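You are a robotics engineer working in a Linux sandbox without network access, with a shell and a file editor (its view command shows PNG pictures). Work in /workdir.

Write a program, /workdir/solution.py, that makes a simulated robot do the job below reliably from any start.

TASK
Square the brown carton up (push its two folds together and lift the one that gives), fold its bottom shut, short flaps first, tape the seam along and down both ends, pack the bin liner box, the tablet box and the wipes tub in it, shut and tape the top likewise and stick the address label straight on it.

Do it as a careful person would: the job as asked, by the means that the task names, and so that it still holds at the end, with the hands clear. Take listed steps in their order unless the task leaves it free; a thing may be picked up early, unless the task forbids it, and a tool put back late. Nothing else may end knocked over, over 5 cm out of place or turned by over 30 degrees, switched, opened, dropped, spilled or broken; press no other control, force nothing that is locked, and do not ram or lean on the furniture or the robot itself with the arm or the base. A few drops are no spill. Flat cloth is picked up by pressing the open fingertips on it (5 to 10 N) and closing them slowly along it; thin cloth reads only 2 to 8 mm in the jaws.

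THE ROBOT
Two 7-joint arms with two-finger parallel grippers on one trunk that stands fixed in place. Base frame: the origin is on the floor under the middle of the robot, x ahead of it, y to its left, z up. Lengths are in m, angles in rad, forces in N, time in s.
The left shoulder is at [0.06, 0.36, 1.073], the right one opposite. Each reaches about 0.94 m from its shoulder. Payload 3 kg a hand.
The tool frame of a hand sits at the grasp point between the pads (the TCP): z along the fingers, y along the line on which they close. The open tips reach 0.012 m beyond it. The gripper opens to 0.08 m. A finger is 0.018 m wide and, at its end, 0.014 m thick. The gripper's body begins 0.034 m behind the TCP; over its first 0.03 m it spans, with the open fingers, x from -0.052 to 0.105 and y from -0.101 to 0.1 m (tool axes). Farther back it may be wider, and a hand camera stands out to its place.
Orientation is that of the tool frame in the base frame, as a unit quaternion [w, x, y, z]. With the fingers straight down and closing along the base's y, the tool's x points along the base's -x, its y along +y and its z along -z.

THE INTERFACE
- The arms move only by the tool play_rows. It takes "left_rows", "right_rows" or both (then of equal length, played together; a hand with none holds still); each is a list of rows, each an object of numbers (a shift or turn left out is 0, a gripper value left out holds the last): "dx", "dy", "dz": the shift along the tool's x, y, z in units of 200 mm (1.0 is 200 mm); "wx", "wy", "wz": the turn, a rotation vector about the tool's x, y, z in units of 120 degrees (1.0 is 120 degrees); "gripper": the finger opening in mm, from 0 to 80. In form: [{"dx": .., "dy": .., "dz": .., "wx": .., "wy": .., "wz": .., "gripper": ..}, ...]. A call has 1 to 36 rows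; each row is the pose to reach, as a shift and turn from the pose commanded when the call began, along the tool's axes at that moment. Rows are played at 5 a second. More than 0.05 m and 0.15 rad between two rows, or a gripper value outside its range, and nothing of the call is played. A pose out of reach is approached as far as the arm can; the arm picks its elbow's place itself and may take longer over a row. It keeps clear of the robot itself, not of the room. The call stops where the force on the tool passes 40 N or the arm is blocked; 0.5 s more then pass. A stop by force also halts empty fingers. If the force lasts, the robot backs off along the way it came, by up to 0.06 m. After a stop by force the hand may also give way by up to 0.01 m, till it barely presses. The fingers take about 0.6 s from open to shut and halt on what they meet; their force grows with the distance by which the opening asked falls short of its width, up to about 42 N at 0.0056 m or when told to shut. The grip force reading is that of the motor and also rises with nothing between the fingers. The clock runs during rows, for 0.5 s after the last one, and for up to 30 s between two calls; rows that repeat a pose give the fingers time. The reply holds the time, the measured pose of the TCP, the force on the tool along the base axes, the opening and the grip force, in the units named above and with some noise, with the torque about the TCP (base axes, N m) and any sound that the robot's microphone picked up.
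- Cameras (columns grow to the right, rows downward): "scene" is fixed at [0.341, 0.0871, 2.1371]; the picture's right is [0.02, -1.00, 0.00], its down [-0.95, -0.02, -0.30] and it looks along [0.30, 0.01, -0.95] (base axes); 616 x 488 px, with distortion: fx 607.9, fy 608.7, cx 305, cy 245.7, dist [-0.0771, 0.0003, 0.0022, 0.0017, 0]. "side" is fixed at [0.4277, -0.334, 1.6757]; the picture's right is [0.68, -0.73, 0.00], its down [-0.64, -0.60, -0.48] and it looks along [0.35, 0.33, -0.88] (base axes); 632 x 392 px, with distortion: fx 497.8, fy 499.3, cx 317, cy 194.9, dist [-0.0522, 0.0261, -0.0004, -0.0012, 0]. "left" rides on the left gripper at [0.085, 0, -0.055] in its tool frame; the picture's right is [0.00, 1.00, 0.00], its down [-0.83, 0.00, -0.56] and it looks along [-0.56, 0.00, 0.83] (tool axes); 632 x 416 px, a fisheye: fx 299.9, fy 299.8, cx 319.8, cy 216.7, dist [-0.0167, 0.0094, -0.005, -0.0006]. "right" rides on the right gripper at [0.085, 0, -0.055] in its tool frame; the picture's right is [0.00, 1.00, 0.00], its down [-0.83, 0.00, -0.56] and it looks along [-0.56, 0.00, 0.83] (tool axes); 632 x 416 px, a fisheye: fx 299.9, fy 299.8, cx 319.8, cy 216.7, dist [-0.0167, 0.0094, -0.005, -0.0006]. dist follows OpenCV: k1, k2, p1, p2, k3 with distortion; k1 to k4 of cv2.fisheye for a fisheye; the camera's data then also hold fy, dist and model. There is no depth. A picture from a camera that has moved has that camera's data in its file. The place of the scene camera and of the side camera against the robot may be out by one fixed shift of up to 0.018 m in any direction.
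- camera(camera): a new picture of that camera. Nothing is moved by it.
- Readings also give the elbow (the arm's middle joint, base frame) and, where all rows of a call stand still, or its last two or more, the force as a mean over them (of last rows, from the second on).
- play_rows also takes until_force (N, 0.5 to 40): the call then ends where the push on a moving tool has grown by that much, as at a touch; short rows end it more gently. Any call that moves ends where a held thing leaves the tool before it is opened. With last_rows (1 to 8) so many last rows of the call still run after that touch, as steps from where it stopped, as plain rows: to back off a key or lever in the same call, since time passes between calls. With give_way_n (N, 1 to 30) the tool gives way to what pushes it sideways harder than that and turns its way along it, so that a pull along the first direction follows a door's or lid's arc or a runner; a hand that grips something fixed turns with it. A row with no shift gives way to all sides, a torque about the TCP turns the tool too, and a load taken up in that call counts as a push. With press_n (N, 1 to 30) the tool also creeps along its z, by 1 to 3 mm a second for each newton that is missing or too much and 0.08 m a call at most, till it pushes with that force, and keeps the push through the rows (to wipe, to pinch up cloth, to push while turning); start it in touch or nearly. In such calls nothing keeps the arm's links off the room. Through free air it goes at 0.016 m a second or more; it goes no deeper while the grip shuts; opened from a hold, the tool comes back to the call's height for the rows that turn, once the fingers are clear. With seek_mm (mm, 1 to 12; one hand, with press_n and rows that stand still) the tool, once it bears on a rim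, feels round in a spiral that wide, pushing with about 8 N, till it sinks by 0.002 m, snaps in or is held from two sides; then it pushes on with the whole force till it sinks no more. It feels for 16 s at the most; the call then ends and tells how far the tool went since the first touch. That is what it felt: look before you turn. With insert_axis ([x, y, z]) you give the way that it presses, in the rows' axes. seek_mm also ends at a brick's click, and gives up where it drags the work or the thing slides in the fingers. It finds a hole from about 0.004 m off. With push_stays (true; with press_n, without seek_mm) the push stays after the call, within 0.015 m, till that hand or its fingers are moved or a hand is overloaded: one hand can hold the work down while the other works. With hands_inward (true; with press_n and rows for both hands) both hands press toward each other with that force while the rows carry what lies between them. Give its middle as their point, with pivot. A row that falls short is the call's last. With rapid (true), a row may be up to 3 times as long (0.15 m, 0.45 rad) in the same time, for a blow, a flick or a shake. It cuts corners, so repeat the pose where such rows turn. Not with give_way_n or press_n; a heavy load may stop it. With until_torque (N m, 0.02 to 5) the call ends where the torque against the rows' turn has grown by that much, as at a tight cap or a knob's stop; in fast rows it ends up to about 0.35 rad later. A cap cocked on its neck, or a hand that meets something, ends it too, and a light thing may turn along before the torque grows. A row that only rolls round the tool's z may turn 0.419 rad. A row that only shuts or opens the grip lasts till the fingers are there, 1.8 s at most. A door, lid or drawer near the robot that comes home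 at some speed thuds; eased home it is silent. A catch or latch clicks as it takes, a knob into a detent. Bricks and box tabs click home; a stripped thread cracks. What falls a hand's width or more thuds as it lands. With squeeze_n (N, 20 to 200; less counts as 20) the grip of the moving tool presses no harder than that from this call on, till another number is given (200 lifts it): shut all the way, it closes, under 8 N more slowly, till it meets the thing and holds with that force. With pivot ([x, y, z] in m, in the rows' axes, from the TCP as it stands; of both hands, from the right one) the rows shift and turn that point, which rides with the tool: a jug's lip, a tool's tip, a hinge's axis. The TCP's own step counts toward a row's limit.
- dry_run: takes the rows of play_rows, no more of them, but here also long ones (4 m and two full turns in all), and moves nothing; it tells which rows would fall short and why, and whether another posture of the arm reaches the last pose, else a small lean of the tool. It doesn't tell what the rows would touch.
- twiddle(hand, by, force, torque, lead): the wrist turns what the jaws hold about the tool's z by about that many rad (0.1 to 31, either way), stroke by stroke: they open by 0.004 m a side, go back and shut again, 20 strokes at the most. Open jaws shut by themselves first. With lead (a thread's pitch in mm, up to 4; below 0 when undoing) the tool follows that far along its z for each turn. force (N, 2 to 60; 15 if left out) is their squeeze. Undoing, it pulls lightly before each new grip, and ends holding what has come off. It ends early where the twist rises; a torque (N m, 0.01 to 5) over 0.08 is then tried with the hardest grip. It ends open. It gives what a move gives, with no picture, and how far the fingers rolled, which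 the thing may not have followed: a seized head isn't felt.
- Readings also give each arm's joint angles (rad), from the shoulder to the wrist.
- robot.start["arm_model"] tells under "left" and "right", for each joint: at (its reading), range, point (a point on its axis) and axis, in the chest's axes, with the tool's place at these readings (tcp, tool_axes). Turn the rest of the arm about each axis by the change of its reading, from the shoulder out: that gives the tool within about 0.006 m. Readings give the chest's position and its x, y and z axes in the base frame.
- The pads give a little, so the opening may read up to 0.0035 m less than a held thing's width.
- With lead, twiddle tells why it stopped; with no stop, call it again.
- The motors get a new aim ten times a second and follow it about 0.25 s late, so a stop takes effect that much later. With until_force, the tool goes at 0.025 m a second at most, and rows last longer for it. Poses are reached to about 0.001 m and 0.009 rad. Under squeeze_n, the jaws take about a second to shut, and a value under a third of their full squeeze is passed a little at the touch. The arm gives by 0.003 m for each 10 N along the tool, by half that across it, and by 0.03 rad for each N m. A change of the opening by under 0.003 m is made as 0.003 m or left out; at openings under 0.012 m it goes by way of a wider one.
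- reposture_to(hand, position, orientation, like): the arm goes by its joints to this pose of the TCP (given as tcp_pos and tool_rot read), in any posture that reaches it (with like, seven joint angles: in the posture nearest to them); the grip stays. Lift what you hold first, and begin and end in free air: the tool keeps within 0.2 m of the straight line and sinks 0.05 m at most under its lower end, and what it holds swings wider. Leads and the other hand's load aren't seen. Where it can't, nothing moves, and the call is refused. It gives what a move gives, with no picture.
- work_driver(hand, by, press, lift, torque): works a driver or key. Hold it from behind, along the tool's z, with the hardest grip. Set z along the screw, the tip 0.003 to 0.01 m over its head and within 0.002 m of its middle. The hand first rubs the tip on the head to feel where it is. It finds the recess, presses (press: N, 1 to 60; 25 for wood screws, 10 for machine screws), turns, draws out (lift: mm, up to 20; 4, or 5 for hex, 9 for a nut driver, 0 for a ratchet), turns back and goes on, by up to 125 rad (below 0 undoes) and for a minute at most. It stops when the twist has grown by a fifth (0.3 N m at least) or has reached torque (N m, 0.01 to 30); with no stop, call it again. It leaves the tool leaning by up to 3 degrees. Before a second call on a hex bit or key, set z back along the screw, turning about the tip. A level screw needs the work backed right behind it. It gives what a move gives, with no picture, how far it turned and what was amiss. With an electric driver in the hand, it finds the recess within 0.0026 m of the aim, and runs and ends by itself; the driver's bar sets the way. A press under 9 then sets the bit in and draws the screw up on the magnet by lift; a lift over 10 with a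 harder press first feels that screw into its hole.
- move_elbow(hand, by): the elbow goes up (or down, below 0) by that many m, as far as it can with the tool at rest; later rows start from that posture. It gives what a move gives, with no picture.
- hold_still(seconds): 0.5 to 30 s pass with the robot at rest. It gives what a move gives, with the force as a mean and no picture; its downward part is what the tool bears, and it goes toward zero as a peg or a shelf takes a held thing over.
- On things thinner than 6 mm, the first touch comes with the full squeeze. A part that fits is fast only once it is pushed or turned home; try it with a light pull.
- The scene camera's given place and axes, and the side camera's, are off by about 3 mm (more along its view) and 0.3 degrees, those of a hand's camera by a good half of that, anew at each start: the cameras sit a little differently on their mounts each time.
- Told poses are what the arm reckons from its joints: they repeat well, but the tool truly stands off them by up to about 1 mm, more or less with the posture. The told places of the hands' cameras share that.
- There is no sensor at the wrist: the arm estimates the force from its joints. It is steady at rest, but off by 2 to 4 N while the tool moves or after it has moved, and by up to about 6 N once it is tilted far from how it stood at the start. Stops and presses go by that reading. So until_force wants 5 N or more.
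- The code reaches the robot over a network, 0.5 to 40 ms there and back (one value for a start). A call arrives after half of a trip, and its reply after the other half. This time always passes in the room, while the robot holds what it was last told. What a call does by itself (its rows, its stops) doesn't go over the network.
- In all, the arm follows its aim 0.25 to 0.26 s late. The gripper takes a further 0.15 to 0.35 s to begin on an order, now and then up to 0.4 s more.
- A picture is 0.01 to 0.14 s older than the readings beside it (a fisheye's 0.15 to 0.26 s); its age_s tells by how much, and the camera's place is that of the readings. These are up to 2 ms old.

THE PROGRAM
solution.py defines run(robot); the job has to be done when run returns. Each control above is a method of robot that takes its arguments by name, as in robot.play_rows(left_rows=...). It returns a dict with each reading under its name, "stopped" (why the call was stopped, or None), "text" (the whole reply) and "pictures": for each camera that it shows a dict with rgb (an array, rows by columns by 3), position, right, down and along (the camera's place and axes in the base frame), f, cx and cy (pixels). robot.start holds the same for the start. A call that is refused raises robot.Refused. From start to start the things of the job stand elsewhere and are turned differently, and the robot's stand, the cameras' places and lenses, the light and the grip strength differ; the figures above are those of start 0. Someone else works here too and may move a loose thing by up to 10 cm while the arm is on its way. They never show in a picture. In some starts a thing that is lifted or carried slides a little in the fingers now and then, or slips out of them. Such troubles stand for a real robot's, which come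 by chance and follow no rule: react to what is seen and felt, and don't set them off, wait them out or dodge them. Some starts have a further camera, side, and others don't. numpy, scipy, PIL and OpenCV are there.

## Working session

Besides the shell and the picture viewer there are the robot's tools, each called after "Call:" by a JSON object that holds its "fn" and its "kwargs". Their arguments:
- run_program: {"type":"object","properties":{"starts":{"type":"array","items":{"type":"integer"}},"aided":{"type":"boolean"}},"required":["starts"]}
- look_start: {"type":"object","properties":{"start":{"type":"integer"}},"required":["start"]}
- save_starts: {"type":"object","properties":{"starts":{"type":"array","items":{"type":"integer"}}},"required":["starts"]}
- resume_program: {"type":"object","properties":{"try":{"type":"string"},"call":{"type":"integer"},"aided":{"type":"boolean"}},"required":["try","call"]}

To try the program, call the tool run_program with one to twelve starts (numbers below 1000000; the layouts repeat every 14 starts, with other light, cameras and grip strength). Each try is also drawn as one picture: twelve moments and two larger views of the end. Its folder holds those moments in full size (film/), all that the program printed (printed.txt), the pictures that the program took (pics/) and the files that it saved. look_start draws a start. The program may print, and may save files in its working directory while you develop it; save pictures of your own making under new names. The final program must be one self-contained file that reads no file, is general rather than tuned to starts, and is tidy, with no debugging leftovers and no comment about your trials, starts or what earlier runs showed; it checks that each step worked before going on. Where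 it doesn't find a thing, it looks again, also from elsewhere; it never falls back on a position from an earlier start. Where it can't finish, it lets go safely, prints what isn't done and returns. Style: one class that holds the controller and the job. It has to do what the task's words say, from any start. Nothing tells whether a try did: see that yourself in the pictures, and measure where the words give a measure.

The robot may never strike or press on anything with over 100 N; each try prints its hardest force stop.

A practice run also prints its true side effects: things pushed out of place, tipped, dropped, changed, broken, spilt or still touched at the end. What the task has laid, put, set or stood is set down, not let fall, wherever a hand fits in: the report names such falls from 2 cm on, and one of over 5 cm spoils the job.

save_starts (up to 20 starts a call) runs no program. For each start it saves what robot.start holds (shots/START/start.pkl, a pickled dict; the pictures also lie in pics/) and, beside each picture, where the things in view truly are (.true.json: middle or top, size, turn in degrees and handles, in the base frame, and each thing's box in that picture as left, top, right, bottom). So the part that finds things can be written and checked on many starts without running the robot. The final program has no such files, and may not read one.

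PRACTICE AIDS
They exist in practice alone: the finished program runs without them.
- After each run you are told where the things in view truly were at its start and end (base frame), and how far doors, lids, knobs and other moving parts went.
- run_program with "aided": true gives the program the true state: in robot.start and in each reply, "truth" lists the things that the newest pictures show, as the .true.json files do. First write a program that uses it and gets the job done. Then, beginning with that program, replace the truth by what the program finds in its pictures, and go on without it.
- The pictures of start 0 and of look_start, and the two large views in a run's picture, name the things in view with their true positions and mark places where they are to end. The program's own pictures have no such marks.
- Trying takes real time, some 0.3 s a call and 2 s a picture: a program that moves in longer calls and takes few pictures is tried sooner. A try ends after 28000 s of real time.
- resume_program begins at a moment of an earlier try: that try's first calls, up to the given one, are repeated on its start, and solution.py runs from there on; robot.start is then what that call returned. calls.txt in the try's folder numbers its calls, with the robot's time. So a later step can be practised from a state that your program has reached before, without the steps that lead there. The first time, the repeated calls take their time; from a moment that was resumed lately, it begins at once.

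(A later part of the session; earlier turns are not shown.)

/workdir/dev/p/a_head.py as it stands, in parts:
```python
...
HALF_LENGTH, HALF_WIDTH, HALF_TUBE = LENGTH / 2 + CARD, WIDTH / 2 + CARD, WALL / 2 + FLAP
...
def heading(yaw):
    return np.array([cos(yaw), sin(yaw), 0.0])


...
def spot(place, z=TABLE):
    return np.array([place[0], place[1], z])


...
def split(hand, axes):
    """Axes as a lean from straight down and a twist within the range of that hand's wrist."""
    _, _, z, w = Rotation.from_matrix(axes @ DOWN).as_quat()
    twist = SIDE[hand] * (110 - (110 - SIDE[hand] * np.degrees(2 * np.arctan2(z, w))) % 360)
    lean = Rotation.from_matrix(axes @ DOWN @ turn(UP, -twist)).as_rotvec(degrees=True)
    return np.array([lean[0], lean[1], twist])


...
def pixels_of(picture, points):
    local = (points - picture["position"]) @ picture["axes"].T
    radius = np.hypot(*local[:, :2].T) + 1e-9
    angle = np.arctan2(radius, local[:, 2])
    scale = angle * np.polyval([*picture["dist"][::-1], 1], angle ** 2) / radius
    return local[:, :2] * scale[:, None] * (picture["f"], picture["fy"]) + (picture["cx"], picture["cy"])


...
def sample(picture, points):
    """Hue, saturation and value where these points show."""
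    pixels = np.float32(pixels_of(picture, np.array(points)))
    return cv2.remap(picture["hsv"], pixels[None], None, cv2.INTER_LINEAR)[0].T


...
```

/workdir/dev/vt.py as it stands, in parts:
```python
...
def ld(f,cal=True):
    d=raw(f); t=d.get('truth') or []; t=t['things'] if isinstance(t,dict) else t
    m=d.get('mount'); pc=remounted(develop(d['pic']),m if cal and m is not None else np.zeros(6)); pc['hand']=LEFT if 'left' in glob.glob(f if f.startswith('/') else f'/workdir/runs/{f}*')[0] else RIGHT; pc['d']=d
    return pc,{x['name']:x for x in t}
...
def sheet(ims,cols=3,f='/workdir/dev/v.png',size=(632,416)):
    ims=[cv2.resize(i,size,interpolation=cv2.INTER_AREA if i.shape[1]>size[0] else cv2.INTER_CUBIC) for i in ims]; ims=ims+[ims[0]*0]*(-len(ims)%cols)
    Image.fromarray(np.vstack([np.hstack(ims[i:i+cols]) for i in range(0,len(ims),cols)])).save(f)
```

```bash
cd /workdir; cat dev/hook.py dev/mk.py dev/lg.sh dev/gl.sh dev/vt.py dev/x_drop.py; ls runs | tail -30
```

```text
# ---------------- dev hook ----------------
import pickle, base64, sys as _sys, traceback
np.set_printoptions(precision=4, suppress=True, linewidth=220)
_log = open('log.txt', 'w', buffering=1)
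def L(*a): print(*a, file=_log)
def _f(v, n=0): return '[' + ' '.join(f'{x:.{n}f}' for x in v) + ']'
def _who():
    fr = _sys._getframe(1); names = []
    while fr:
        n = fr.f_code.co_name
        if fr.f_lineno < HOOKLINE and n not in ('play', 'play_both', 'nudge', 'settle', 'work', 'run', '<listcomp>', '<lambda>', '<dictcomp>', 'picture', 'pictures_from') and fr.f_globals is globals(): names.append(f'{n}:{fr.f_lineno}')
        fr = fr.f_back
    return '<'.join(names[:2])
class Spy:
    def __init__(s, robot):
        s.r = robot; s.start = robot.start; s.Refused = robot.Refused; s.n = CALL0; s.T = {}; s.fresh = {}; s.last = dict(robot.start); s.job = None
    def __getattr__(s, name):
        fn = getattr(s.r, name)
        def call(**kw):
            s.n += 1
            try: r = fn(**kw)
            except s.Refused as e:
                L(s.n, name, _who(), 'REFUSED', e); raise
            t = r.get('truth'); t = (t['things'] if isinstance(t, dict) else t) or []
            if name == 'camera':
                s.T.update({x['name']: x for x in t}); s.fresh.update({x['name']: s.n for x in t})
                pc = dict(r['pictures'][kw['camera']]); rgb = pc.pop('rgb')
                pickle.dump(dict(pic=pc, png=cv2.imencode('.png', rgb)[1], truth=t, mount=s.job.mounts.get(kw['camera']), carton=s.job.carton, top=s.job.top, places=s.job.places), open(f"c{s.n:03d}_{kw['camera']}.pkl", 'wb'))
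                L(s.n, 'pic', kw['camera'], _who())
                return r
            s.last.update(r)
            hs = [h for h in SIDE if h + '_rows' in kw or kw.get('hand') == h] or list(SIDE)
            o = f"{s.n} t{r.get('time', 0):.0f} {_who()} {'' if name == 'play_rows' else name}"
            for h in hs:
                if h + '_tcp_pos' in r: o += f" |{h[0]} {_f(np.array(r[h + '_tcp_pos']) * 1000)} F{_f(r[h + '_force'], 1)} w{r[h + '_gripper_width'] * 1000:.1f} g{r[h + '_grip_force']:.0f} T{_f(r[h + '_ft_torque'], 2)} q{_f(r[h + '_joint angles'], 1)}"
            L(o)
            for l in r['text'].split('\n'):
                if l and not l.startswith(('left_', 'right_', 'time', 'chest', 'truth', 'left joints', 'right joints', 'stops so far', 'taken')): L('     >>', l[:200])
            return r
        return call
class Dev(CartonPacker):
    def truth_carton(s):
        T = {n: t for n, t in s.robot.T.items() if s.robot.fresh[n] > s.robot.n - 3 and n.startswith('brown')}
        c = T.get('brown carton'); o = ''
        if c: o += f"front {c['centre']} yaw {c['yaw']} tilt {c['tilt']} "
        if 'brown carton inside' in T: o += f"inside {T['brown carton inside']['top']} "
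        return o + ' '.join(f"{n.split()[2][0]}{n.split()[3][0].upper()}={t['now']}" for n, t in sorted(T.items(), key=lambda x: x[0].split()[::-1]) if 'now' in t and abs(t['now']) > 1)
    def match_carton(s, *a):
        r = super().match_carton(*a); L('   FIT', None if r[0] is None else (_f(r[0][:2] * 1000, 1), _f(r[0][2:], 1)), f'sc {r[1]:.2f}'); L('   TRUE', s.truth_carton()); return r
    def calibrate(s, *a):
        r = super().calibrate(*a); L('   CAL', r, s.carton, [_f(m * [1, 1, 1, 1e3, 1e3, 1e3], 2) for m in s.mounts.values()]); return r
    def check_hold(s):
        r = super().check_hold(); L('   HOLD', r, _f(s.hold * [1e3, 1e3, 1], 1), f'sc {LASTSCORE[0]:.2f}'); return r
    def taped(s, p, line):
        r = super().taped(p, line); L('   TAPED', r, _f([np.median(sample(p, line + s.left * o)[1]) for o in (-.05, -.011, .011, .05)], 2)); return r
    def is_packed(s, n):
        r = super().is_packed(n); L('   PACKED', n, r); return r
    def find_label(s):
        try: r = super().find_label()
        finally: L(f'   LABEL sc {LASTSCORE[0]:.2f}', s.robot.T.get('address label'))
        L('   LABEL at', _f((spot(r) - spot(s.carton)) @ turn(UP, s.carton[2]) * 1000, 1), f'{r[2] - s.carton[2]:.1f}'); return r
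    def slot_shade(s, p, yaw):
        r = super().slot_shade(p, yaw); L(f'   slot {yaw:.0f} {r:.2f}'); return r
    def spot_thing(s, name, picture):
        r = super().spot_thing(name, picture); t = s.robot.T.get('red tape gun' if name == GUN else name); o = f'   SPOT {name} {r} {s.places.get(name)} sc {LASTSCORE[0]:.2f}'
        if t and name in s.places:
            c = t['handles'][0] if name == GUN else t['centre']; p = s.places[name]
            o += f" err {_f((p[:2] - c[:2]) * 1000, 1)} {wrap(p[2] - t['yaw'] - 90 * (name == LABEL), 180):.1f} z{c[2]} tilt {t['tilt']}"
        L(o); return r
    def find_gun(s):
        try: r = super().find_gun()
        finally: L(f'   GUN sc {LASTSCORE[0]:.2f}', s.robot.T.get('red tape gun'))
        L('   GUN at', _f(r[0] * 1000), 'u', _f(r[1][:, 0], 2), 'v', _f(r[1][:, 1], 2), 'w', _f(r[1][:, 2], 2)); return r
    def steps(s):
        def wrap_step(i, name, fn):
            def go():
                L(f'=== stage {i} {name} after call {s.robot.n}')
                if i not in _saved: _saved.add(i); pickle.dump((s.robot.n, {k: v for k, v in vars(s).items() if k not in ('robot', 'state')}), open(f'stage{i}.pkl', 'wb'))
                try: fn()
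                except RuntimeError as e: L('!!! TROUBLE', e); print('trouble in', name, ':', str(e)[:110]); raise
                except BaseException: L(traceback.format_exc()[-900:]); raise
            return go
        return [(n, wrap_step(i, n, f)) for i, (n, f) in enumerate(super().steps())][FIRST:LAST]
_saved = set(); LASTSCORE = [0]; _match = match
def match(*a, **k):
    r = _match(*a, **k); LASTSCORE[0] = r[1]; return r
def run(robot):
    spy = Spy(robot); job = Dev(spy); spy.job = job
    if STATE: vars(job).update(pickle.loads(base64.b64decode(STATE)))
    job.work()
    if 'experiment' in globals(): experiment(job)
    L('END', spy.n, spy.last['time'])
"""mk.py [last] [run_dir first] | mk.py final"""
import sys,glob,pickle,base64
src=''.join(open(f).read() for f in sorted(glob.glob('/workdir/dev/p/*.py')))
a=sys.argv[1:]
if a[:1]==['final']: open('/workdir/solution.py','w').write(src); sys.exit()
exp=''
if a and a[0].endswith('.py'): exp='\n'+open('/workdir/dev/'+a[0]).read(); a=a[1:]
last=int(a[0]) if a else 99; first=0; state=None; call=0
if len(a)>1:
    first=int(a[2]); call,st=pickle.load(open(f'{a[1]}/stage{first}.pkl','rb')); state=base64.b64encode(pickle.dumps(st)).decode(); print('resume at call',call)
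open('/workdir/solution.py','w').write(src+f'\nHOOKLINE={src.count(chr(10))}; FIRST={first}; LAST={last}; CALL0={call}; STATE={state!r}\n'+open('/workdir/dev/hook.py').read()+exp)
#!/bin/bash
# lg.sh run first_stage [last_stage] : compact log
awk -v a="=== stage $2 " -v b="=== stage $((${3:-$2}+1)) " 'index($0,a){p=1} index($0,b){p=0} p' /workdir/runs/$1/log.txt | sed -E 's/ q\[[^]]*\]//g; s/:[0-9]+<[a-z_<>]+:/:/; s/; the commanded pose.*//; s/the force on the tool changed by as much as was asked/touch/' | grep -v "^Trace\|File \"\|try: fn\|~~\|raise \| pic "
#!/bin/bash
# gl.sh run : gun recovery log
grep -E "CASE|RESULT|GUN|recover_gun|TROUBLE|stopped|reach|TAPED" /workdir/runs/$1/log.txt | grep -v " pic \|find_gun\|as much as was asked" | sed -E "s/ T\[[^]]*\]//; s/'name': 'red tape gun', //; s/'size': \[[^]]*\], //; s/; the commanded.*//; s/t[0-9]+ //; s/<[a-z_<>]+:[0-9]+//" | cut -c1-150
import sys,pickle,glob,time,json; sys.path.insert(0,'/workdir/dev')
exec(''.join(open(f).read() for f in sorted(glob.glob('/workdir/dev/p/*.py'))))
from PIL import Image
np.set_printoptions(precision=4, suppress=True, linewidth=200)
def raw(f):
    d=pickle.load(open(glob.glob(f if f.startswith('/') else f'/workdir/runs/{f}*')[0],'rb'))
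    if 'png' in d: d['pic']['rgb']=cv2.imdecode(d['png'],1)
    return d
def ld(f,cal=True):
    d=raw(f); t=d.get('truth') or []; t=t['things'] if isinstance(t,dict) else t
    m=d.get('mount'); pc=remounted(develop(d['pic']),m if cal and m is not None else np.zeros(6)); pc['hand']=LEFT if 'left' in glob.glob(f if f.startswith('/') else f'/workdir/runs/{f}*')[0] else RIGHT; pc['d']=d
    return pc,{x['name']:x for x in t}
def overlay(pc,mask,solids):
    im=pc['rgb'].copy()
    if mask is not None:
        e=cv2.morphologyEx(mask.astype(np.uint8),cv2.MORPH_GRADIENT,np.ones((2,2)))>0; im[e]=(0,255,255)
    if solids is not None:
        g=np.argwhere(np.ones(im.shape[:2]))[:,::-1]; m=miss(pc,rays(pc,g),solids).reshape(im.shape[:2]); im[np.abs(m)<0.5]=(255,0,255)
    im[~pc['free']]//=2
    return im
def sheet(ims,cols=3,f='/workdir/dev/v.png',size=(632,416)):
    ims=[cv2.resize(i,size,interpolation=cv2.INTER_AREA if i.shape[1]>size[0] else cv2.INTER_CUBIC) for i in ims]; ims=ims+[ims[0]*0]*(-len(ims)%cols)
    Image.fromarray(np.vstack([np.hstack(ims[i:i+cols]) for i in range(0,len(ims),cols)])).save(f)
def experiment(job):
    self = job
    def dive(d): return [self.swing_poses()[i] for i in range(7, d, -1)]
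    cases = [('staging', lambda: None),
             ('high staging', lambda: self.nudge(RIGHT, UP * 0.08 + Y * 0.12)),
             ('return', lambda: self.play({RIGHT: [shifted(self.roller_pose(0.03, -0.055, 20), -self.left * 0.2)]})),
             ('dive 60', lambda: self.play({RIGHT: dive(4)})),
             ('corridor', lambda: self.play({RIGHT: [shifted(self.roller_pose(-0.14, -0.055, 8), -self.left * 0.14), shifted(self.roller_pose(-0.136, -0.055, 8), -self.left * 0.05)]}))]
    for name, move in cases:
        L('=== stage 20 CASE', name)
        self.attempt(lambda: (self.take_gun(), move()))
        self.attempt(lambda: self.jaws(RIGHT, 0.05)); self.wait(2); self.put_down = None
        self.let_go()
        for k in range(3):
            t = self.attempt(self.recover_gun); L('RESULT', name, t)
            if t is None: break
            self.let_go()
        else: return
047_start31
047_start33
048_start28
048_start30
048_start31
048_start33
049_start33
049_start34
049_start36
050_start33
050_start35
050_start36
051_start33
052_start33
053_start42
053_start43
053_start44
053_start45
054_start42
055_start42
056_start43
056_start44
056_start45
056_start46
057_start45
058_start45
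059_start45
060_start45
061_start46
062_start42
```

```bash
cd /workdir; dev/lg.sh 062_start42 8 | cut -c1-190 | head -120; ls runs/062_start42 | head -30; ls runs/062_start42/film
```

```text
=== stage 8 taping the bottom after call 114
115 t307 travel:580  |l [662 112 1086] F[0.1 -0.6 -0.9] w80.0 g0 T[-0.12 -0.07 -0.11] |r [662 -228 1086] F[0.5 -2.2 1.2] w79.4 g0 T[0.23 -0.09 -0.01]
   FIT ('[662.2 -57.3]', '[1.3 -1.0 52.7 52.1 90.0 90.0]') sc 0.96
   TRUE front [0.664, -0.134, 0.876] yaw 1.0 tilt 90 inside [0.663, -0.057, 0.921] bB=52.4 fB=51.4 lB=87.5 rB=87.6 bT=2.0 bW=90.6 lW=89.4 rW=89.4
118 t312 travel:1176  |l [584 -59 1004] F[-1.0 -0.5 -1.1] w76.0 g0 T[0.03 -0.14 -0.21] |r [662 -287 1067] F[1.3 -0.4 0.3] w79.4 g0 T[0.01 0.20 -0.06]
119 t313 hold_flaps_shut:1187  |l [584 -59 981] F[0.7 -1.2 -1.4] w69.0 g0 T[0.09 0.14 -0.06]
120 t315 hold_flaps_shut:1187  |l [584 -59 976] F[-1.3 -0.8 2.1] w57.9 g0 T[0.06 -0.17 -0.14]
121 t316 hold_flaps_shut:1187  |l [584 -59 968] F[-0.9 -1.1 3.3] w48.0 g0 T[0.08 -0.14 -0.05]
122 t317 hold_flaps_shut:1187  |l [584 -59 958] F[0.2 -2.2 6.5] w37.6 g0 T[0.20 0.04 -0.06]
123 t318 hold_flaps_shut:1187  |l [584 -59 941] F[-1.7 1.7 11.3] w32.6 g0 T[-0.09 0.09 -0.08]
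   FIT ('[664.8 -55.2]', '[1.5 -1.6 90.0 90.0 90.0 90.0]') sc 0.90
   TRUE front [0.665, -0.134, 0.876] yaw 1.0 tilt 90 inside [0.664, -0.057, 0.921] bB=90.3 fB=90.3 lB=90.0 rB=90.0 bT=1.6 bW=90.4 lW=89.6 rW=89.6
126 t323 travel:1142  |r [717 -407 920] F[0.3 -1.7 0.1] w79.4 g0 T[0.15 0.00 -0.12]
   SPOT tape gun True [ 0.6577 -0.4174 10.2645] sc 1.00 err [-2.3 2.6] 0.3 z0.779 tilt 0
128 t325 take_gun:1188  |r [715 -407 839] F[-0.5 -2.7 -0.7] w35.5 g0 T[0.30 -0.10 -0.12]
129 t328 take_gun:1188  |r [715 -408 781] F[-0.8 -3.4 0.5] w35.5 g0 T[0.28 -0.12 0.02]
130 t329 jaws:1148  |r [714 -408 781] F[0.2 -4.7 1.1] w22.1 g29 T[0.38 -0.13 -0.12]
131 t336 take_gun:1188  |r [740 -380 969] F[0.5 -0.4 -6.6] w21.9 g29 T[0.60 0.46 -0.09]
   HOLD True [58.0 2.3 0.1] sc 0.98
133 t342 lay_strip:1238  |r [805 -54 1122] F[4.9 -0.9 3.8] w21.9 g29 T[0.48 0.36 0.20]
     >> heard: rip, rip, rip
134 t344 run_roller:1198  |r [765 -54 1122] F[4.7 -1.3 5.3] w21.9 g29 T[0.46 0.43 0.34]
     >> heard: rip
135 t345 lay_strip:1238  |l [583 -58 965] F[1.9 -0.2 -0.7] w33.6 g0 T[0.09 0.27 -0.14]
136 t350 lay_strip:1238  |l [643 -2 953] F[0.4 0.6 -1.2] w0.0 g22 T[-0.38 -0.23 -0.21]
137 t351 lay_strip:1238  |l [643 -1 944] F[-3.2 -0.3 13.6] w0.0 g23 T[-0.26 -0.20 -0.07]
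138 t356 run_roller:1203  |r [610 -58 1121] F[3.6 -1.1 6.9] w21.9 g29 T[0.32 0.56 0.24]
     >> heard: rip, rip, rip
139 t359 run_roller:1204  |r [440 -62 1068] F[2.9 -1.2 2.6] w22.1 g29 T[0.31 -0.57 0.16]
140 t363 run_roller:1207  |r [369 -63 924] F[-6.4 -2.5 -6.6] w21.9 g29 T[0.56 1.03 0.21]
     >> heard: rip, rip, rip
141 t366 run_roller:1208  |r [452 -62 1027] F[-0.6 -1.6 -6.8] w22.1 g29 T[0.33 0.97 0.28]
     >> heard: snap
142 t373 put_gun_back:1210  |r [720 -400 811] F[0.3 -2.6 -4.4] w21.9 g29 T[0.33 0.22 -0.18]
143 t374 put_gun_back:1210  |r [715 -407 812] F[0.4 -2.0 -2.1] w21.9 g29 T[-0.01 0.25 -0.03]
144 t377 put_gun_back:1210  |r [715 -407 781] F[-0.2 -1.9 -3.9] w21.9 g28 T[0.02 0.20 -0.08]
     >> stopped in row 9 (right hand): touch
145 t378 jaws:531  |r [715 -406 781] F[0.4 -1.2 1.5] w35.8 g0 T[0.04 0.07 -0.12]
146 t379 put_gun_back:1210  |r [715 -406 881] F[-0.1 -3.4 -0.3] w35.8 g0 T[0.32 -0.11 -0.15]
147 t380 lay_strip:1238  |l [644 29 1003] F[1.9 -0.1 -2.4] w0.0 g23 T[-0.41 -0.06 -0.30]
148 t384 travel:580  |l [667 116 1094] F[-1.7 0.6 0.3] w80.0 g0 T[-0.07 -0.25 -0.12] |r [667 -224 1086] F[-0.9 -0.3 -0.4] w80.0 g0 T[0.04 -0.22 -0.12]
   FIT ('[667.9 -55.5]', '[3.7 -1.4 89.1 76.4 90.0 90.0]') sc 0.88
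   TRUE front [0.672, -0.133, 0.876] yaw 3.0 tilt 90 inside [0.668, -0.056, 0.921] bB=90.3 fB=90.3 lB=89.9 rB=89.9 fT=1.3 bW=90.4 lW=89.6 rW=89.6
151 t387 seam_is_taped:1235  |l [657 265 1093] F[0.6 -2.7 -1.1] w80.0 g0 T[0.18 0.12 -0.13]
152 t391 travel:1224  |r [520 -94 1027] F[-0.5 -1.3 1.6] w80.0 g0 T[0.14 -0.09 -0.21]
154 t397 travel:1225  |r [796 -98 986] F[-1.7 -3.4 -1.1] w80.0 g0 T[0.27 -0.13 0.03]
156 t402 travel:1226  |r [668 -226 1080] F[-1.3 -1.5 0.4] w80.0 g0 T[0.15 -0.15 -0.07]
   TAPED True [0.47 0.88 0.87 0.45]
   TAPED True [0.45 0.73 0.72 0.43]
   TAPED False [0.52 0.66 0.59 0.15]
157 t406 travel:1176  |l [589 -62 1003] F[-0.1 -1.1 0.9] w76.0 g0 T[0.02 -0.05 -0.03] |r [667 -286 1066] F[0.5 -1.2 0.8] w80.0 g0 T[0.14 -0.05 -0.04]
158 t407 hold_flaps_shut:1187  |l [590 -60 982] F[0.3 0.0 -0.4] w69.0 g0 T[0.00 0.16 -0.02]
159 t408 hold_flaps_shut:1187  |l [591 -60 976] F[1.0 -0.4 -0.9] w57.9 g0 T[-0.03 0.19 0.00]
160 t409 hold_flaps_shut:1187  |l [591 -60 968] F[2.2 2.0 0.6] w48.0 g0 T[-0.25 0.21 -0.06]
161 t412 hold_flaps_shut:1187  |l [591 -61 956] F[1.6 -0.1 -2.4] w38.1 g0 T[-0.14 0.32 -0.11]
162 t413 hold_flaps_shut:1187  |l [590 -60 941] F[-2.0 1.6 9.7] w34.2 g0 T[-0.01 0.06 -0.05]
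   FIT ('[669.6 -54.6]', '[4.1 -2.1 90.0 90.0 90.0 90.0]') sc 0.90
   TRUE front [0.672, -0.134, 0.876] yaw 3.0 tilt 90 inside [0.668, -0.057, 0.921] bB=90.3 fB=90.3 lB=90.0 rB=90.0 fT=1.8 bW=90.4 lW=89.6 rW=89.6
165 t417 travel:1142  |r [713 -408 921] F[-0.6 -2.4 0.0] w80.0 g0 T[0.22 -0.13 -0.06]
   SPOT tape gun True [ 0.6604 -0.4157 10.4178] sc 1.00 err [-2.6 1.3] 0.4 z0.779 tilt 0
167 t419 take_gun:1188  |r [718 -405 840] F[0.1 -2.0 -0.2] w35.5 g0 T[0.11 -0.15 -0.07]
168 t422 take_gun:1188  |r [717 -405 780] F[1.2 -4.7 0.2] w35.5 g0 T[0.43 0.04 -0.13]
169 t424 jaws:1148  |r [716 -405 781] F[0.1 -2.7 -1.0] w21.9 g29 T[0.07 -0.34 -0.13]
170 t430 take_gun:1188  |r [740 -381 969] F[3.3 -2.1 -4.6] w21.9 g29 T[0.27 0.46 0.36]
   HOLD True [58.0 1.9 0.2] sc 0.98
172 t437 lay_strip:1238  |r [812 -46 1119] F[7.6 0.2 0.2] w21.9 g29 T[0.57 -0.41 0.12]
     >> heard: rip, rip, rip
173 t439 run_roller:1198  |r [772 -49 1122] F[8.4 -0.9 1.9] w25.9 g29 T[0.61 -0.90 -0.05]
174 t440 lay_strip:1238  |l [591 -60 965] F[0.8 -0.3 -2.2] w33.9 g0 T[-0.12 -0.05 -0.06]
     >> heard: snap
175 t444 lay_strip:1238  |l [646 -1 953] F[1.2 1.4 -1.3] w0.0 g23 T[-0.33 0.06 -0.25]
     >> heard: thud
176 t446 lay_strip:1238  |l [646 -2 937] F[0.8 0.7 0.3] w0.0 g22 T[-0.25 0.06 -0.27]
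177 t450 run_roller:1203  |r [616 -59 1117] F[1.9 -1.5 -5.8] w21.9 g29 T[0.34 0.41 0.08]
178 t454 run_roller:1204  |r [447 -70 1066] F[3.0 -0.8 -7.4] w21.9 g29 T[0.61 0.61 0.22]
179 t458 run_roller:1207  |r [381 -74 925] F[0.9 -1.8 -6.3] w21.9 g28 T[0.38 0.51 0.06]
180 t460 run_roller:1208  |r [460 -69 1027] F[0.3 -1.3 -8.4] w21.9 g30 T[0.72 0.62 -0.11]
181 t468 put_gun_back:1210  |r [721 -401 811] F[-1.8 -2.1 -3.4] w21.9 g29 T[0.09 0.01 -0.09]
182 t469 put_gun_back:1210  |r [718 -404 811] F[-0.3 -1.0 -4.0] w21.9 g29 T[-0.07 0.28 -0.10]
183 t471 put_gun_back:1210  |r [719 -405 781] F[-0.7 -2.9 -1.5] w21.9 g29 T[0.18 -0.19 -0.16]
     >> stopped in row 9 (right hand): touch
184 t472 jaws:531  |r [717 -405 781] F[-1.5 -0.8 0.7] w35.8 g0 T[0.10 -0.19 -0.20]
185 t473 put_gun_back:1210  |r [718 -405 880] F[-1.8 -2.1 -0.4] w35.8 g0 T[0.27 -0.25 -0.17]
186 t474 lay_strip:1238  |l [643 27 997] F[1.3 -0.6 -1.4] w0.0 g23 T[-0.11 0.17 -0.27]
187 t479 travel:580  |l [670 116 1088] F[0.4 0.4 -0.6] w79.5 g0 T[-0.09 0.19 -0.11] |r [670 -224 1087] F[-0.7 -3.1 0.3] w80.0 g0 T[0.29 -0.14 -0.18]
   FIT ('[903.6 -230.9]', '[-39.0 -2.6 46.4 52.0 90.0 90.0]') sc 0.07
   TRUE front [0.368, -0.206, 0.002] yaw -169.0 tilt 0 inside [0.36, -0.162, 0.078] 
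190 t482 travel:580  |l [710 115 1106] F[0.8 -0.7 -0.4] w79.5 g0 T[-0.04 0.10 -0.21] |r [709 -224 1106] F[-0.3 -1.8 0.7] w80.0 g0 T[0.07 -0.03 -0.06]
   FIT ('[872.3 -170.0]', '[-33.1 -3.7 49.4 52.9 90.0 90.0]') sc 0.08
   TRUE inside [0.36, -0.162, 0.078] 
193 t486 travel:580  |l [619 115 1156] F[1.2 0.4 1.8] w79.5 g0 T[-0.06 0.06 0.05] |r [620 -224 1157] F[0.8 -1.8 -0.1] w80.0 g0 T[0.10 -0.12 -0.06]
   FIT ('[797.1 -106.6]', '[-11.7 -1.0 33.5 41.9 90.0 90.0]') sc 0.11
   TRUE inside [0.36, -0.162, 0.078] 
!!! TROUBLE the carton isn't found as it should be
196 t489 jaws:531  |l [619 115 1156] F[1.2 0.4 1.8] w79.5 g0 T[-0.04 0.08 0.03]
197 t489 jaws:531  |r [620 -224 1157] F[0.8 -1.7 0.0] w80.0 g0 T[0.08 -0.11 -0.06]
198 t491 attempt:1333  |l [620 128 1205] F[0.7 2.4 -0.9] w79.5 g0 T[-0.33 0.20 -0.15] |r [620 -237 1205] F[0.4 -1.4 0.6] w80.0 g0 T[0.07 0.19 -0.25]
199 t495 travel:1338  |l [580 330 1100] F[0.1 -1.8 -1.5] w79.5 g0 T[0.19 -0.01 -0.14] |r [581 -331 1100] F[0.3 -1.6 0.5] w80.0 g0 T[0.15 -0.06 -0.07]
=== stage 8 taping the bottom after call 199
200 t499 travel:580  |l [669 115 1085] F[-0.6 0.0 0.3] w79.5 g0 T[-0.03 -0.13 -0.28] |r [669 -224 1087] F[-0.2 -1.3 -0.1] w80.0 g0 T[0.02 0.01 -0.12]
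   FIT ('[897.7 -233.5]', '[-34.9 -2.7 42.3 52.0 90.0 90.0]') sc 0.10
   TRUE inside [0.36, -0.162, 0.078] 
203 t503 travel:580  |l [709 115 1107] F[1.6 0.0 -0.1] w79.5 g0 T[-0.18 0.22 -0.12] |r [709 -225 1107] F[-0.7 -2.3 1.5] w80.0 g0 T[0.12 -0.01 -0.17]
   FIT ('[874.5 -164.3]', '[-31.6 -5.6 35.0 54.2 90.0 90.0]') sc 0.07
   TRUE inside [0.36, -0.162, 0.078] 
206 t507 travel:580  |l [620 116 1156] F[1.6 0.2 -0.2] w79.5 g0 T[-0.10 0.20 -0.15] |r [620 -225 1156] F[2.2 -1.1 0.0] w80.0 g0 T[0.07 0.10 0.00]
   FIT ('[788.7 -42.1]', '[8.5 -3.5 53.1 28.7 90.0 90.0]') sc 0.09
   TRUE inside [0.36, -0.162, 0.078] 
!!! TROUBLE the carton isn't found as it should be
209 t510 jaws:531  |l [620 116 1156] F[1.6 0.3 -0.2] w79.5 g0 T[-0.12 0.19 -0.17]
210 t510 jaws:531  |r [620 -224 1156] F[2.1 -1.1 0.1] w80.0 g0 T[0.07 0.09 -0.02]
211 t512 attempt:1333  |l [620 129 1205] F[-0.1 -0.1 -1.8] w79.5 g0 T[-0.01 -0.01 -0.23] |r [620 -238 1204] F[1.3 -2.0 0.4] w80.0 g0 T[0.18 0.05 -0.15]
212 t516 travel:1338  |l [580 330 1100] F[-0.3 -1.2 -1.0] w79.5 g0 T[0.05 0.07 0.03] |r [580 -330 1101] F[-0.3 -2.2 0.9] w80.0 g0 T[0.12 -0.01 -0.12]
=== stage 8 taping the bottom after call 212
213 t520 travel:580  |l [670 116 1087] F[2.0 0.0 -0.2] w79.5 g0 T[-0.18 0.23 -0.24] |r [669 -225 1086] F[0.5 0.4 0.0] w80.0 g0 T[-0.02 0.15 -0.13]
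   FIT ('[900.7 -230.3]', '[-36.8 -2.4 44.7 52.0 90.0 90.0]') sc 0.10
   TRUE inside [0.36, -0.162, 0.078] 
216 t524 travel:580  |l [709 115 1107] F[1.0 0.4 -0.2] w79.5 g0 T[-0.08 0.06 -0.07] |r [710 -225 1106] F[0.7 -1.3 0.2] w80.0 g0 T[0.13 0.06 -0.07]
   FIT ('[869.5 -172.8]', '[-35.0 -2.7 47.5 53.1 90.0 90.0]') sc 0.09
   TRUE inside [0.36, -0.162, 0.078] 
c116_left.pkl
c117_right.pkl
c124_left.pkl
c125_right.pkl
c127_right.pkl
c132_right.pkl
c149_left.pkl
c150_right.pkl
c153_right.pkl
c155_right.pkl
c163_left.pkl
c164_right.pkl
c166_right.pkl
c171_right.pkl
c188_left.pkl
c189_right.pkl
c191_left.pkl
c192_right.pkl
c194_left.pkl
c195_right.pkl
c201_left.pkl
c202_right.pkl
c204_left.pkl
c205_right.pkl
c207_left.pkl
c208_right.pkl
c214_left.pkl
c215_right.pkl
c217_left.pkl
c218_right.pkl
00_0s.png
01_36s.png
02_78s.png
03_133s.png
04_174s.png
05_227s.png
06_305s.png
07_384s.png
08_479s.png
09_599s.png
10_792s.png
11_968s.png
```

```bash
cd /workdir; ls runs/062_start42 | grep -v "^c[0-9]"; sed -n 168,178p runs/062_start42/calls.txt | cut -c1-250; cat runs/062_start42/printed.txt | head -20; for r in runs/05[3-6]_* runs/04[6-9]*; do echo $r $(grep -o "w2[12]\.[0-9] g[0-9]*" $r/log.txt | head -1) $(grep "=== stage 8" $r/log.txt | head -1); done
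```

```text
calls.txt
film
film.png
log.txt
pics
printed.txt
solution.py
stage8.pkl
168 422.4 s play_rows
169 423.5 s play_rows
170 430.0 s play_rows
171 430.0 s camera
172 436.8 s play_rows
173 438.9 s play_rows
174 439.7 s play_rows
175 444.4 s play_rows
176 445.7 s play_rows
177 450.2 s play_rows
178 453.5 s play_rows
trouble in taping the bottom : the carton isn't found as it should be
trouble in taping the bottom : the carton isn't found as it should be
trouble in taping the bottom : the carton isn't found as it should be
trouble in taping the bottom : the carton isn't found as it should be
trouble in taping the bottom : the carton isn't found as it should be
trouble in taping the bottom : the carton isn't found as it should be
Given up because the carton isn't found as it should be. Not done: taping the bottom
runs/053_start42
runs/053_start43
runs/053_start44
runs/053_start45
runs/054_start42 w22.1 g29 === stage 8 taping the bottom after call 114
runs/055_start42 w22.1 g29
runs/056_start43 w22.0 g28 === stage 8 taping the bottom after call 113
runs/056_start44 w22.0 g26 === stage 8 taping the bottom after call 120
runs/056_start45 w21.9 g23 === stage 8 taping the bottom after call 138
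runs/056_start46 w22.0 g24 === stage 8 taping the bottom after call 135
runs/046_start28
runs/046_start30
runs/046_start31
runs/046_start33
runs/046_start35
runs/046_start41
runs/047_start28 w22.0 g24 === stage 8 turning the carton upright after call 146
runs/047_start30 w22.0 g32 === stage 8 turning the carton upright after call 147
runs/047_start31
runs/047_start33
runs/048_start28
runs/048_start30
runs/048_start31
runs/048_start33
runs/049_start33 w22.0 g28 === stage 8 taping the bottom after call 114
runs/049_start34 w22.0 g25 === stage 8 taping the bottom after call 111
runs/049_start36 w21.8 g29 === stage 8 taping the bottom after call 178
```

```bash
cd /workdir/dev; cat > t.py <<'E'
from vt import *
ims=[]
for f,end in (('062_start42/c153',1),('062_start42/c155',-1)):
    p,T=ld(f); d=p['d']; c=d['carton']; top=d['top']; left=heading(c[2]+90); near=-heading(c[2])
    on=lambda l,n,u: spot(c,top+u)+left*l+near*n
    line=np.array([on(0,end*HALF_LENGTH,u) for u in np.linspace(-0.035,-0.008,10)])
    im=p['rgb'].copy()
    for o in (-.05,-.036,-.011,.011,.036,.05):
        print(o,np.round(sample(p,line+left*o)[1],2),np.round(sample(p,line+left*o)[2],2))
        for q in pixels_of(p,line+left*o): cv2.circle(im,tuple(int(v) for v in q),1,(255,0,255),-1)
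    ims.append(im)
sheet(ims,2)
E
rm -f v.png; python3 t.py
```

```text
-0.05 [0.47 0.47 0.48 0.48 0.48 0.48 0.49 0.47 0.47 0.47] [0.66 0.66 0.64 0.64 0.63 0.62 0.61 0.63 0.63 0.6 ]
-0.036 [0.47 0.46 0.47 0.47 0.47 0.47 0.47 0.47 0.48 0.49] [0.68 0.68 0.66 0.66 0.66 0.64 0.64 0.64 0.62 0.59]
-0.011 [0.88 0.88 0.87 0.86 0.87 0.88 0.88 0.88 0.88 0.88] [0.73 0.72 0.71 0.71 0.7  0.67 0.67 0.67 0.65 0.65]
0.011 [0.88 0.87 0.88 0.88 0.87 0.87 0.88 0.87 0.87 0.87] [0.77 0.77 0.76 0.76 0.75 0.75 0.73 0.73 0.72 0.71]
0.036 [0.44 0.45 0.45 0.45 0.44 0.45 0.45 0.45 0.45 0.44] [0.77 0.76 0.76 0.75 0.75 0.75 0.73 0.74 0.73 0.71]
0.05 [0.45 0.44 0.45 0.45 0.44 0.45 0.45 0.45 0.44 0.44] [0.77 0.77 0.77 0.76 0.76 0.75 0.75 0.74 0.77 0.76]
-0.05 [0.53 0.53 0.52 0.53 0.52 0.53 0.52 0.51 0.52 0.51] [0.61 0.61 0.62 0.62 0.62 0.61 0.62 0.63 0.64 0.62]
-0.036 [0.51 0.53 0.53 0.53 0.52 0.52 0.52 0.52 0.51 0.53] [0.62 0.62 0.62 0.63 0.63 0.63 0.63 0.63 0.63 0.58]
-0.011 [0.67 0.67 0.65 0.65 0.64 0.66 0.66 0.67 0.66 0.66] [0.68 0.68 0.69 0.68 0.68 0.68 0.68 0.68 0.69 0.69]
0.011 [0.59 0.58 0.58 0.57 0.58 0.58 0.59 0.59 0.59 0.59] [0.71 0.7  0.71 0.71 0.7  0.71 0.7  0.71 0.7  0.7 ]
0.036 [0.51 0.51 0.51 0.52 0.52 0.52 0.52 0.51 0.5  0.44] [0.63 0.63 0.63 0.62 0.61 0.62 0.62 0.61 0.59 0.39]
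0.05 [0.51 0.51 0.49 0.39 0.15 0.14 0.15 0.13 0.15 0.11] [0.62 0.62 0.6  0.32 0.24 0.23 0.23 0.23 0.22 0.23]
```

View /workdir/dev/v.png

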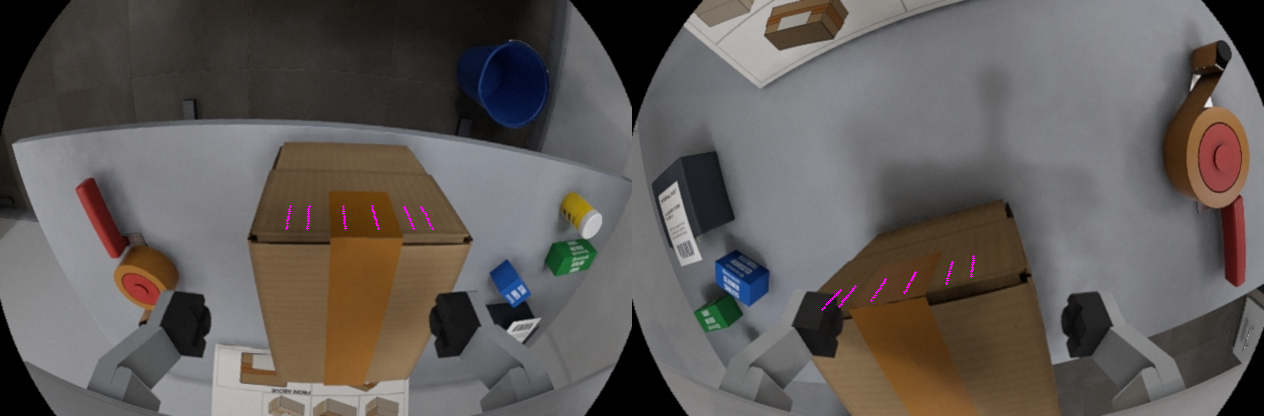

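```bash
cd /workdir/dev; cat > t.py <<'E'
from vt import *
import re
for lg in sorted(glob.glob('/workdir/runs/0[4-6]*/log.txt')):
    run=lg.split('/')[3]; ls=open(lg).read().split('\n')
    pics=[l.split()[0] for l in ls if ' pic right seam_is_taped' in l]
    for k,n in enumerate(pics):
        try: p,T=ld(f'{run}/c{int(n):03d}')
        except Exception as e: continue
        d=p['d']; c=d['carton']; top=d['top']; left=heading(c[2]+90); near=-heading(c[2])
        on=lambda l,n,u: spot(c,top+u)+left*l+near*n
        end=1 if (p['position']-on(0,0,0))@near>0 else -1
        o=f'{run} {n} end {end:2d}'
        for us in (np.linspace(-0.033,-0.008,10),np.linspace(-0.09,-0.065,10)):
            line=np.array([on(0,end*HALF_LENGTH,u) for u in us])
            ch=[np.prod(sample(p,line+left*o)[1:],0) for o in (-.036,-.011,.011,.036)]
            r=np.minimum(ch[1],ch[2])/((ch[0]+ch[3])/2)
            o+=f' | p15 {np.percentile(r,15):.2f} med {np.median(r):.2f}'
        print(o)
E
python3 t.py
```

```text
049_start33 151 end  1 | p15 1.76 med 1.78 | p15 0.97 med 0.97
049_start33 153 end -1 | p15 1.32 med 1.35 | p15 0.98 med 1.00
049_start34 148 end  1 | p15 1.89 med 1.91 | p15 0.97 med 0.98
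049_start34 150 end -1 | p15 1.39 med 1.40 | p15 0.99 med 0.99
049_start34 296 end  1 | p15 1.80 med 1.81 | p15 1.81 med 1.85
049_start34 298 end -1 | p15 1.46 med 1.47 | p15 1.41 med 1.42
050_start35 163 end  1 | p15 1.87 med 1.89 | p15 0.98 med 0.99
050_start35 165 end -1 | p15 1.39 med 1.41 | p15 0.99 med 1.00
050_start36 161 end  1 | p15 1.86 med 1.90 | p15 0.98 med 0.99
054_start42 154 end  1 | p15 1.85 med 1.87 | p15 0.96 med 0.99
054_start42 156 end -1 | p15 1.26 med 1.28 | p15 0.99 med 1.00
054_start42 323 end  1 | p15 1.78 med 1.79 | p15 1.86 med 1.94
054_start42 325 end -1 | p15 1.41 med 1.44 | p15 1.41 med 1.44
056_start44 159 end  1 | p15 1.87 med 1.90 | p15 0.97 med 0.98
056_start44 161 end -1 | p15 1.24 med 1.25 | p15 0.98 med 0.99
056_start44 399 end  1 | p15 1.77 med 1.78 | p15 1.83 med 1.88
056_start44 401 end -1 | p15 1.40 med 1.41 | p15 1.38 med 1.43
056_start45 178 end  1 | p15 1.88 med 1.90 | p15 0.99 med 0.99
056_start45 180 end -1 | p15 0.96 med 0.98 | p15 0.98 med 0.99
056_start45 221 end  1 | p15 1.90 med 1.91 | p15 1.00 med 1.01
056_start45 223 end -1 | p15 0.97 med 0.98 | p15 0.97 med 0.99
060_start45 182 end  1 | p15 1.88 med 1.90 | p15 1.00 med 1.01
060_start45 184 end -1 | p15 1.30 med 1.31 | p15 0.97 med 0.99
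061_start46 217 end  1 | p15 1.73 med 1.76 | p15 0.98 med 0.98
061_start46 219 end -1 | p15 1.33 med 1.34 | p15 0.98 med 0.98
062_start42 153 end  1 | p15 1.86 med 1.88 | p15 0.97 med 0.99
062_start42 155 end -1 | p15 1.26 med 1.27 | p15 0.98 med 0.98
```

```bash
cd /workdir; dev/gl.sh 062_start42 | sed -n 1,200p | tail -62
```

```text
303 jaws:526  |r [800 -371 777] F[0.2 -2.3 0.4] w22.1 g30 q[-0.2 1.0 0.2 1.3 -0.2 0.8 -3.3]
304 recover_gun:1128  |r [800 -371 806] F[-0.3 -2.6 -6.2] w21.9 g28 q[-0.2 0.9 0.2 1.3 -0.2 0.9 -3.3]
305 travel:548  |r [723 -402 839] F[0.4 -2.9 -3.2] w21.9 g29 q[0.3 0.7 -0.4 1.7 0.4 0.8 -0.5]
306 recover_gun:1131  |r [723 -403 776] F[-0.7 -0.8 -2.2] w21.9 g29 q[0.3 0.8 -0.4 1.7 0.4 0.7 -0.5]
307 jaws:526  |r [723 -403 776] F[0.1 -2.5 0.0] w45.0 g0 q[0.3 0.8 -0.4 1.7 0.4 0.7 -0.5]
308 recover_gun:1133  |r [722 -402 866] F[1.1 -1.8 0.7] w45.0 g0 q[0.3 0.6 -0.4 1.8 0.3 0.8 -0.4]
RESULT staging None
=== stage 20 CASE high staging
   GUN sc 0.68 {'centre': [0.728, -0.255, 0.799], 'yaw': -176.0, 'tilt': 90, 'foot_top_z': [0.686, 0.913], 'handles': [[0.821, -0.249, 0.782]]}
   GUN at [819 -248 780] u [-0.93 -0.05 0.36] v [-0.36 0.06 -0.93] w [0.03 -1.00 -0.07]
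330 travel:548  |r [710 -259 888] F[0.7 -1.1 1.6] w79.8 g0 q[0.4 0.7 -0.3 1.6 0.3 1.1 -0.1]
331 recover_gun:1124  |r [698 -255 830] F[1.8 -0.2 2.0] w79.8 g0 q[0.4 0.7 -0.2 1.6 0.3 1.0 -0.1]
332 jaws:526  |r [699 -255 830] F[1.9 -1.9 4.0] w54.7 g29 q[0.4 0.7 -0.2 1.6 0.3 1.0 -0.1]
333 recover_gun:1128  |r [698 -255 859] F[0.2 -1.7 -1.5] w54.7 g28 q[0.4 0.7 -0.3 1.6 0.3 1.0 -0.1]
334 travel:548  |r [740 -420 890] F[0.0 -2.2 -4.0] w54.7 g29 q[0.6 0.8 -0.7 1.6 -0.4 0.9 0.3]
335 recover_gun:1131  |r [741 -421 820] F[1.5 -3.2 -1.3] w54.7 g29 q[0.6 1.0 -0.6 1.6 -0.4 0.9 0.4]
336 jaws:526  |r [740 -420 820] F[-1.3 -0.6 -1.9] w80.0 g0 q[0.6 1.0 -0.6 1.6 -0.4 0.8 0.4]
337 recover_gun:1133  |r [740 -356 884] F[-0.1 -3.6 -0.1] w79.8 g0 q[0.7 0.8 -0.6 1.6 -0.4 1.0 0.4]
   GUN sc 0.67 {'centre': [0.767, -0.418, 0.779], 'yaw': -177.0, 'tilt': 0, 'foot_top_z': [0.75, 0.808], 'handles': [[0.859, -0.396, 0.779]]}
   GUN at [856 -395 777] u [-1.00 -0.06 -0.02] v [0.06 -1.00 -0.03] w [-0.02 -0.04 1.00]
346 travel:548  |r [800 -400 834] F[-0.8 -2.5 -0.5] w44.8 g0 q[0.1 0.9 -0.3 1.3 0.3 0.9 -3.4]
347 recover_gun:1124  |r [801 -399 776] F[0.2 -1.9 0.7] w44.8 g0 q[0.1 1.0 -0.3 1.3 0.3 0.8 -3.4]
348 jaws:526  |r [801 -399 777] F[0.1 -1.3 2.0] w22.1 g29 q[0.1 1.0 -0.3 1.3 0.3 0.8 -3.4]
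349 recover_gun:1128  |r [801 -399 806] F[-0.4 -2.1 -3.2] w21.9 g29 q[0.1 1.0 -0.3 1.3 0.3 0.9 -3.4]
350 travel:548  |r [716 -402 840] F[0.4 -1.7 -3.7] w21.9 g29 q[0.6 0.9 -0.8 1.7 0.8 0.9 -0.7]
351 recover_gun:1131  |r [716 -402 776] F[0.7 -2.3 -1.6] w21.9 g30 q[0.6 1.0 -0.7 1.7 0.9 0.8 -0.7]
352 jaws:526  |r [716 -402 776] F[0.8 -1.2 1.7] w45.0 g0 q[0.6 1.0 -0.7 1.7 0.9 0.8 -0.7]
353 recover_gun:1133  |r [716 -402 866] F[-0.6 -2.7 0.3] w45.0 g0 q[0.7 0.8 -0.9 1.7 0.8 0.9 -0.7]
RESULT high staging None
=== stage 20 CASE return
   GUN sc 0.42 {'centre': [0.649, -0.361, 0.777], 'yaw': 158.0, 'tilt': 176, 'foot_top_z': [0.737, 0.818], 'handles': [[0.729, -0.413, 0.771]]}
   GUN at [723 -409 771] u [-0.93 0.36 0.11] v [0.36 0.93 0.06] w [-0.08 0.09 -0.99]
375 travel:548  |r [703 -405 833] F[0.3 -2.6 -0.3] w45.0 g0 q[0.2 0.7 -0.3 1.7 0.4 0.9 -3.1]
376 recover_gun:1124  |r [700 -401 774] F[1.0 -1.2 1.5] w45.0 g0 q[0.2 0.8 -0.3 1.7 0.4 0.8 -3.1]
377 jaws:526  |r [700 -400 774] F[1.7 -0.7 1.9] w22.1 g29 q[0.2 0.8 -0.3 1.7 0.4 0.8 -3.1]
378 recover_gun:1128  |r [701 -401 804] F[-1.1 -1.8 -2.0] w21.9 g29 q[0.2 0.7 -0.3 1.7 0.4 0.8 -3.1]
379 travel:548  |r [701 -420 948] F[2.6 -0.1 -6.8] w21.9 g29 q[-0.2 0.9 -0.3 1.4 1.4 2.0 -0.2]
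380 travel:548  |r [700 -421 955] F[1.6 -1.3 -7.3] w21.9 g29 q[-0.3 0.9 -0.2 1.4 1.4 2.0 0.0]
381 recover_gun:1131  |r [700 -420 895] F[0.9 -1.3 -2.9] w21.9 g29 q[-0.3 1.0 -0.2 1.4 1.4 2.0 -0.0]
382 jaws:526  |r [700 -420 896] F[1.1 -1.3 -2.0] w45.0 g0 q[-0.3 1.0 -0.2 1.4 1.4 2.0 -0.0]
383 recover_gun:1133  |r [700 -509 895] F[1.7 0.0 -3.9] w45.0 g0 q[-0.4 1.2 -0.2 1.1 1.4 2.1 0.1]
   GUN sc 0.78 {'centre': [0.729, -0.41, 0.837], 'yaw': 2.0, 'tilt': 90, 'foot_top_z': [0.681, 0.993], 'handles': [[0.68, -0.412, 0.918]]}
   GUN at [680 -411 915] u [0.66 0.03 -0.75] v [-0.75 -0.01 -0.66] w [-0.03 1.00 0.02]
392 travel:548  |r [768 -396 1064] F[0.9 -1.9 1.4] w79.8 g0 q[-0.1 1.0 0.0 0.4 -0.0 2.0 -3.1]
     >> right hand out of reach, approached as far as the arm can: row 27 (row 27: the arm is stretched; short by 0.012 m and 0.122 rad)
RESULT return a pose is out of reach
     >> right hand out of reach, approached as far as the arm can: row 1 (row 1: the arm is stretched; short by 0.007 m and 0.0 rad)
     >> right hand out of reach, approached as far as the arm can: row 1 (row 1: the arm is stretched; short by 0.033 m and 0.0 rad)
   GUN sc 0.79 {'centre': [0.729, -0.41, 0.837], 'yaw': 2.0, 'tilt': 90, 'foot_top_z': [0.681, 0.993], 'handles': [[0.68, -0.412, 0.918]]}
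   GUN at [680 -411 915] u [0.66 0.03 -0.75] v [-0.75 -0.02 -0.66] w [-0.03 1.00 0.01]
405 travel:548  |r [767 -397 1062] F[1.3 -2.5 0.1] w79.8 g0 q[-0.1 1.0 0.0 0.4 -0.1 2.0 -3.1]
     >> right hand out of reach, approached as far as the arm can: row 27 (row 27: the arm is stretched; short by 0.012 m and 0.122 rad)
RESULT return a pose is out of reach
     >> right hand out of reach, approached as far as the arm can: row 1 (row 1: the arm is stretched; short by 0.007 m and 0.0 rad)
     >> right hand out of reach, approached as far as the arm can: row 1 (row 1: the arm is stretched; short by 0.031 m and 0.0 rad)
   GUN sc 0.79 {'centre': [0.729, -0.41, 0.837], 'yaw': 2.0, 'tilt': 90, 'foot_top_z': [0.681, 0.993], 'handles': [[0.68, -0.412, 0.918]]}
   GUN at [680 -411 915] u [0.66 0.03 -0.75] v [-0.75 -0.01 -0.66] w [-0.03 1.00 0.02]
418 travel:548  |r [767 -399 1065] F[1.8 -1.8 2.3] w79.8 g0 q[-0.1 1.0 0.0 0.5 -0.0 2.0 -3.1]
     >> right hand out of reach, approached as far as the arm can: row 27 (row 27: the arm is stretched; short by 0.01 m and 0.105 rad)
RESULT return a pose is out of reach
     >> right hand out of reach, approached as far as the arm can: row 1 (row 1: the arm is stretched; short by 0.007 m and 0.0 rad)
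     >> right hand out of reach, approached as far as the arm can: row 1 (row 1: the arm is stretched; short by 0.032 m and 0.0 rad)
```

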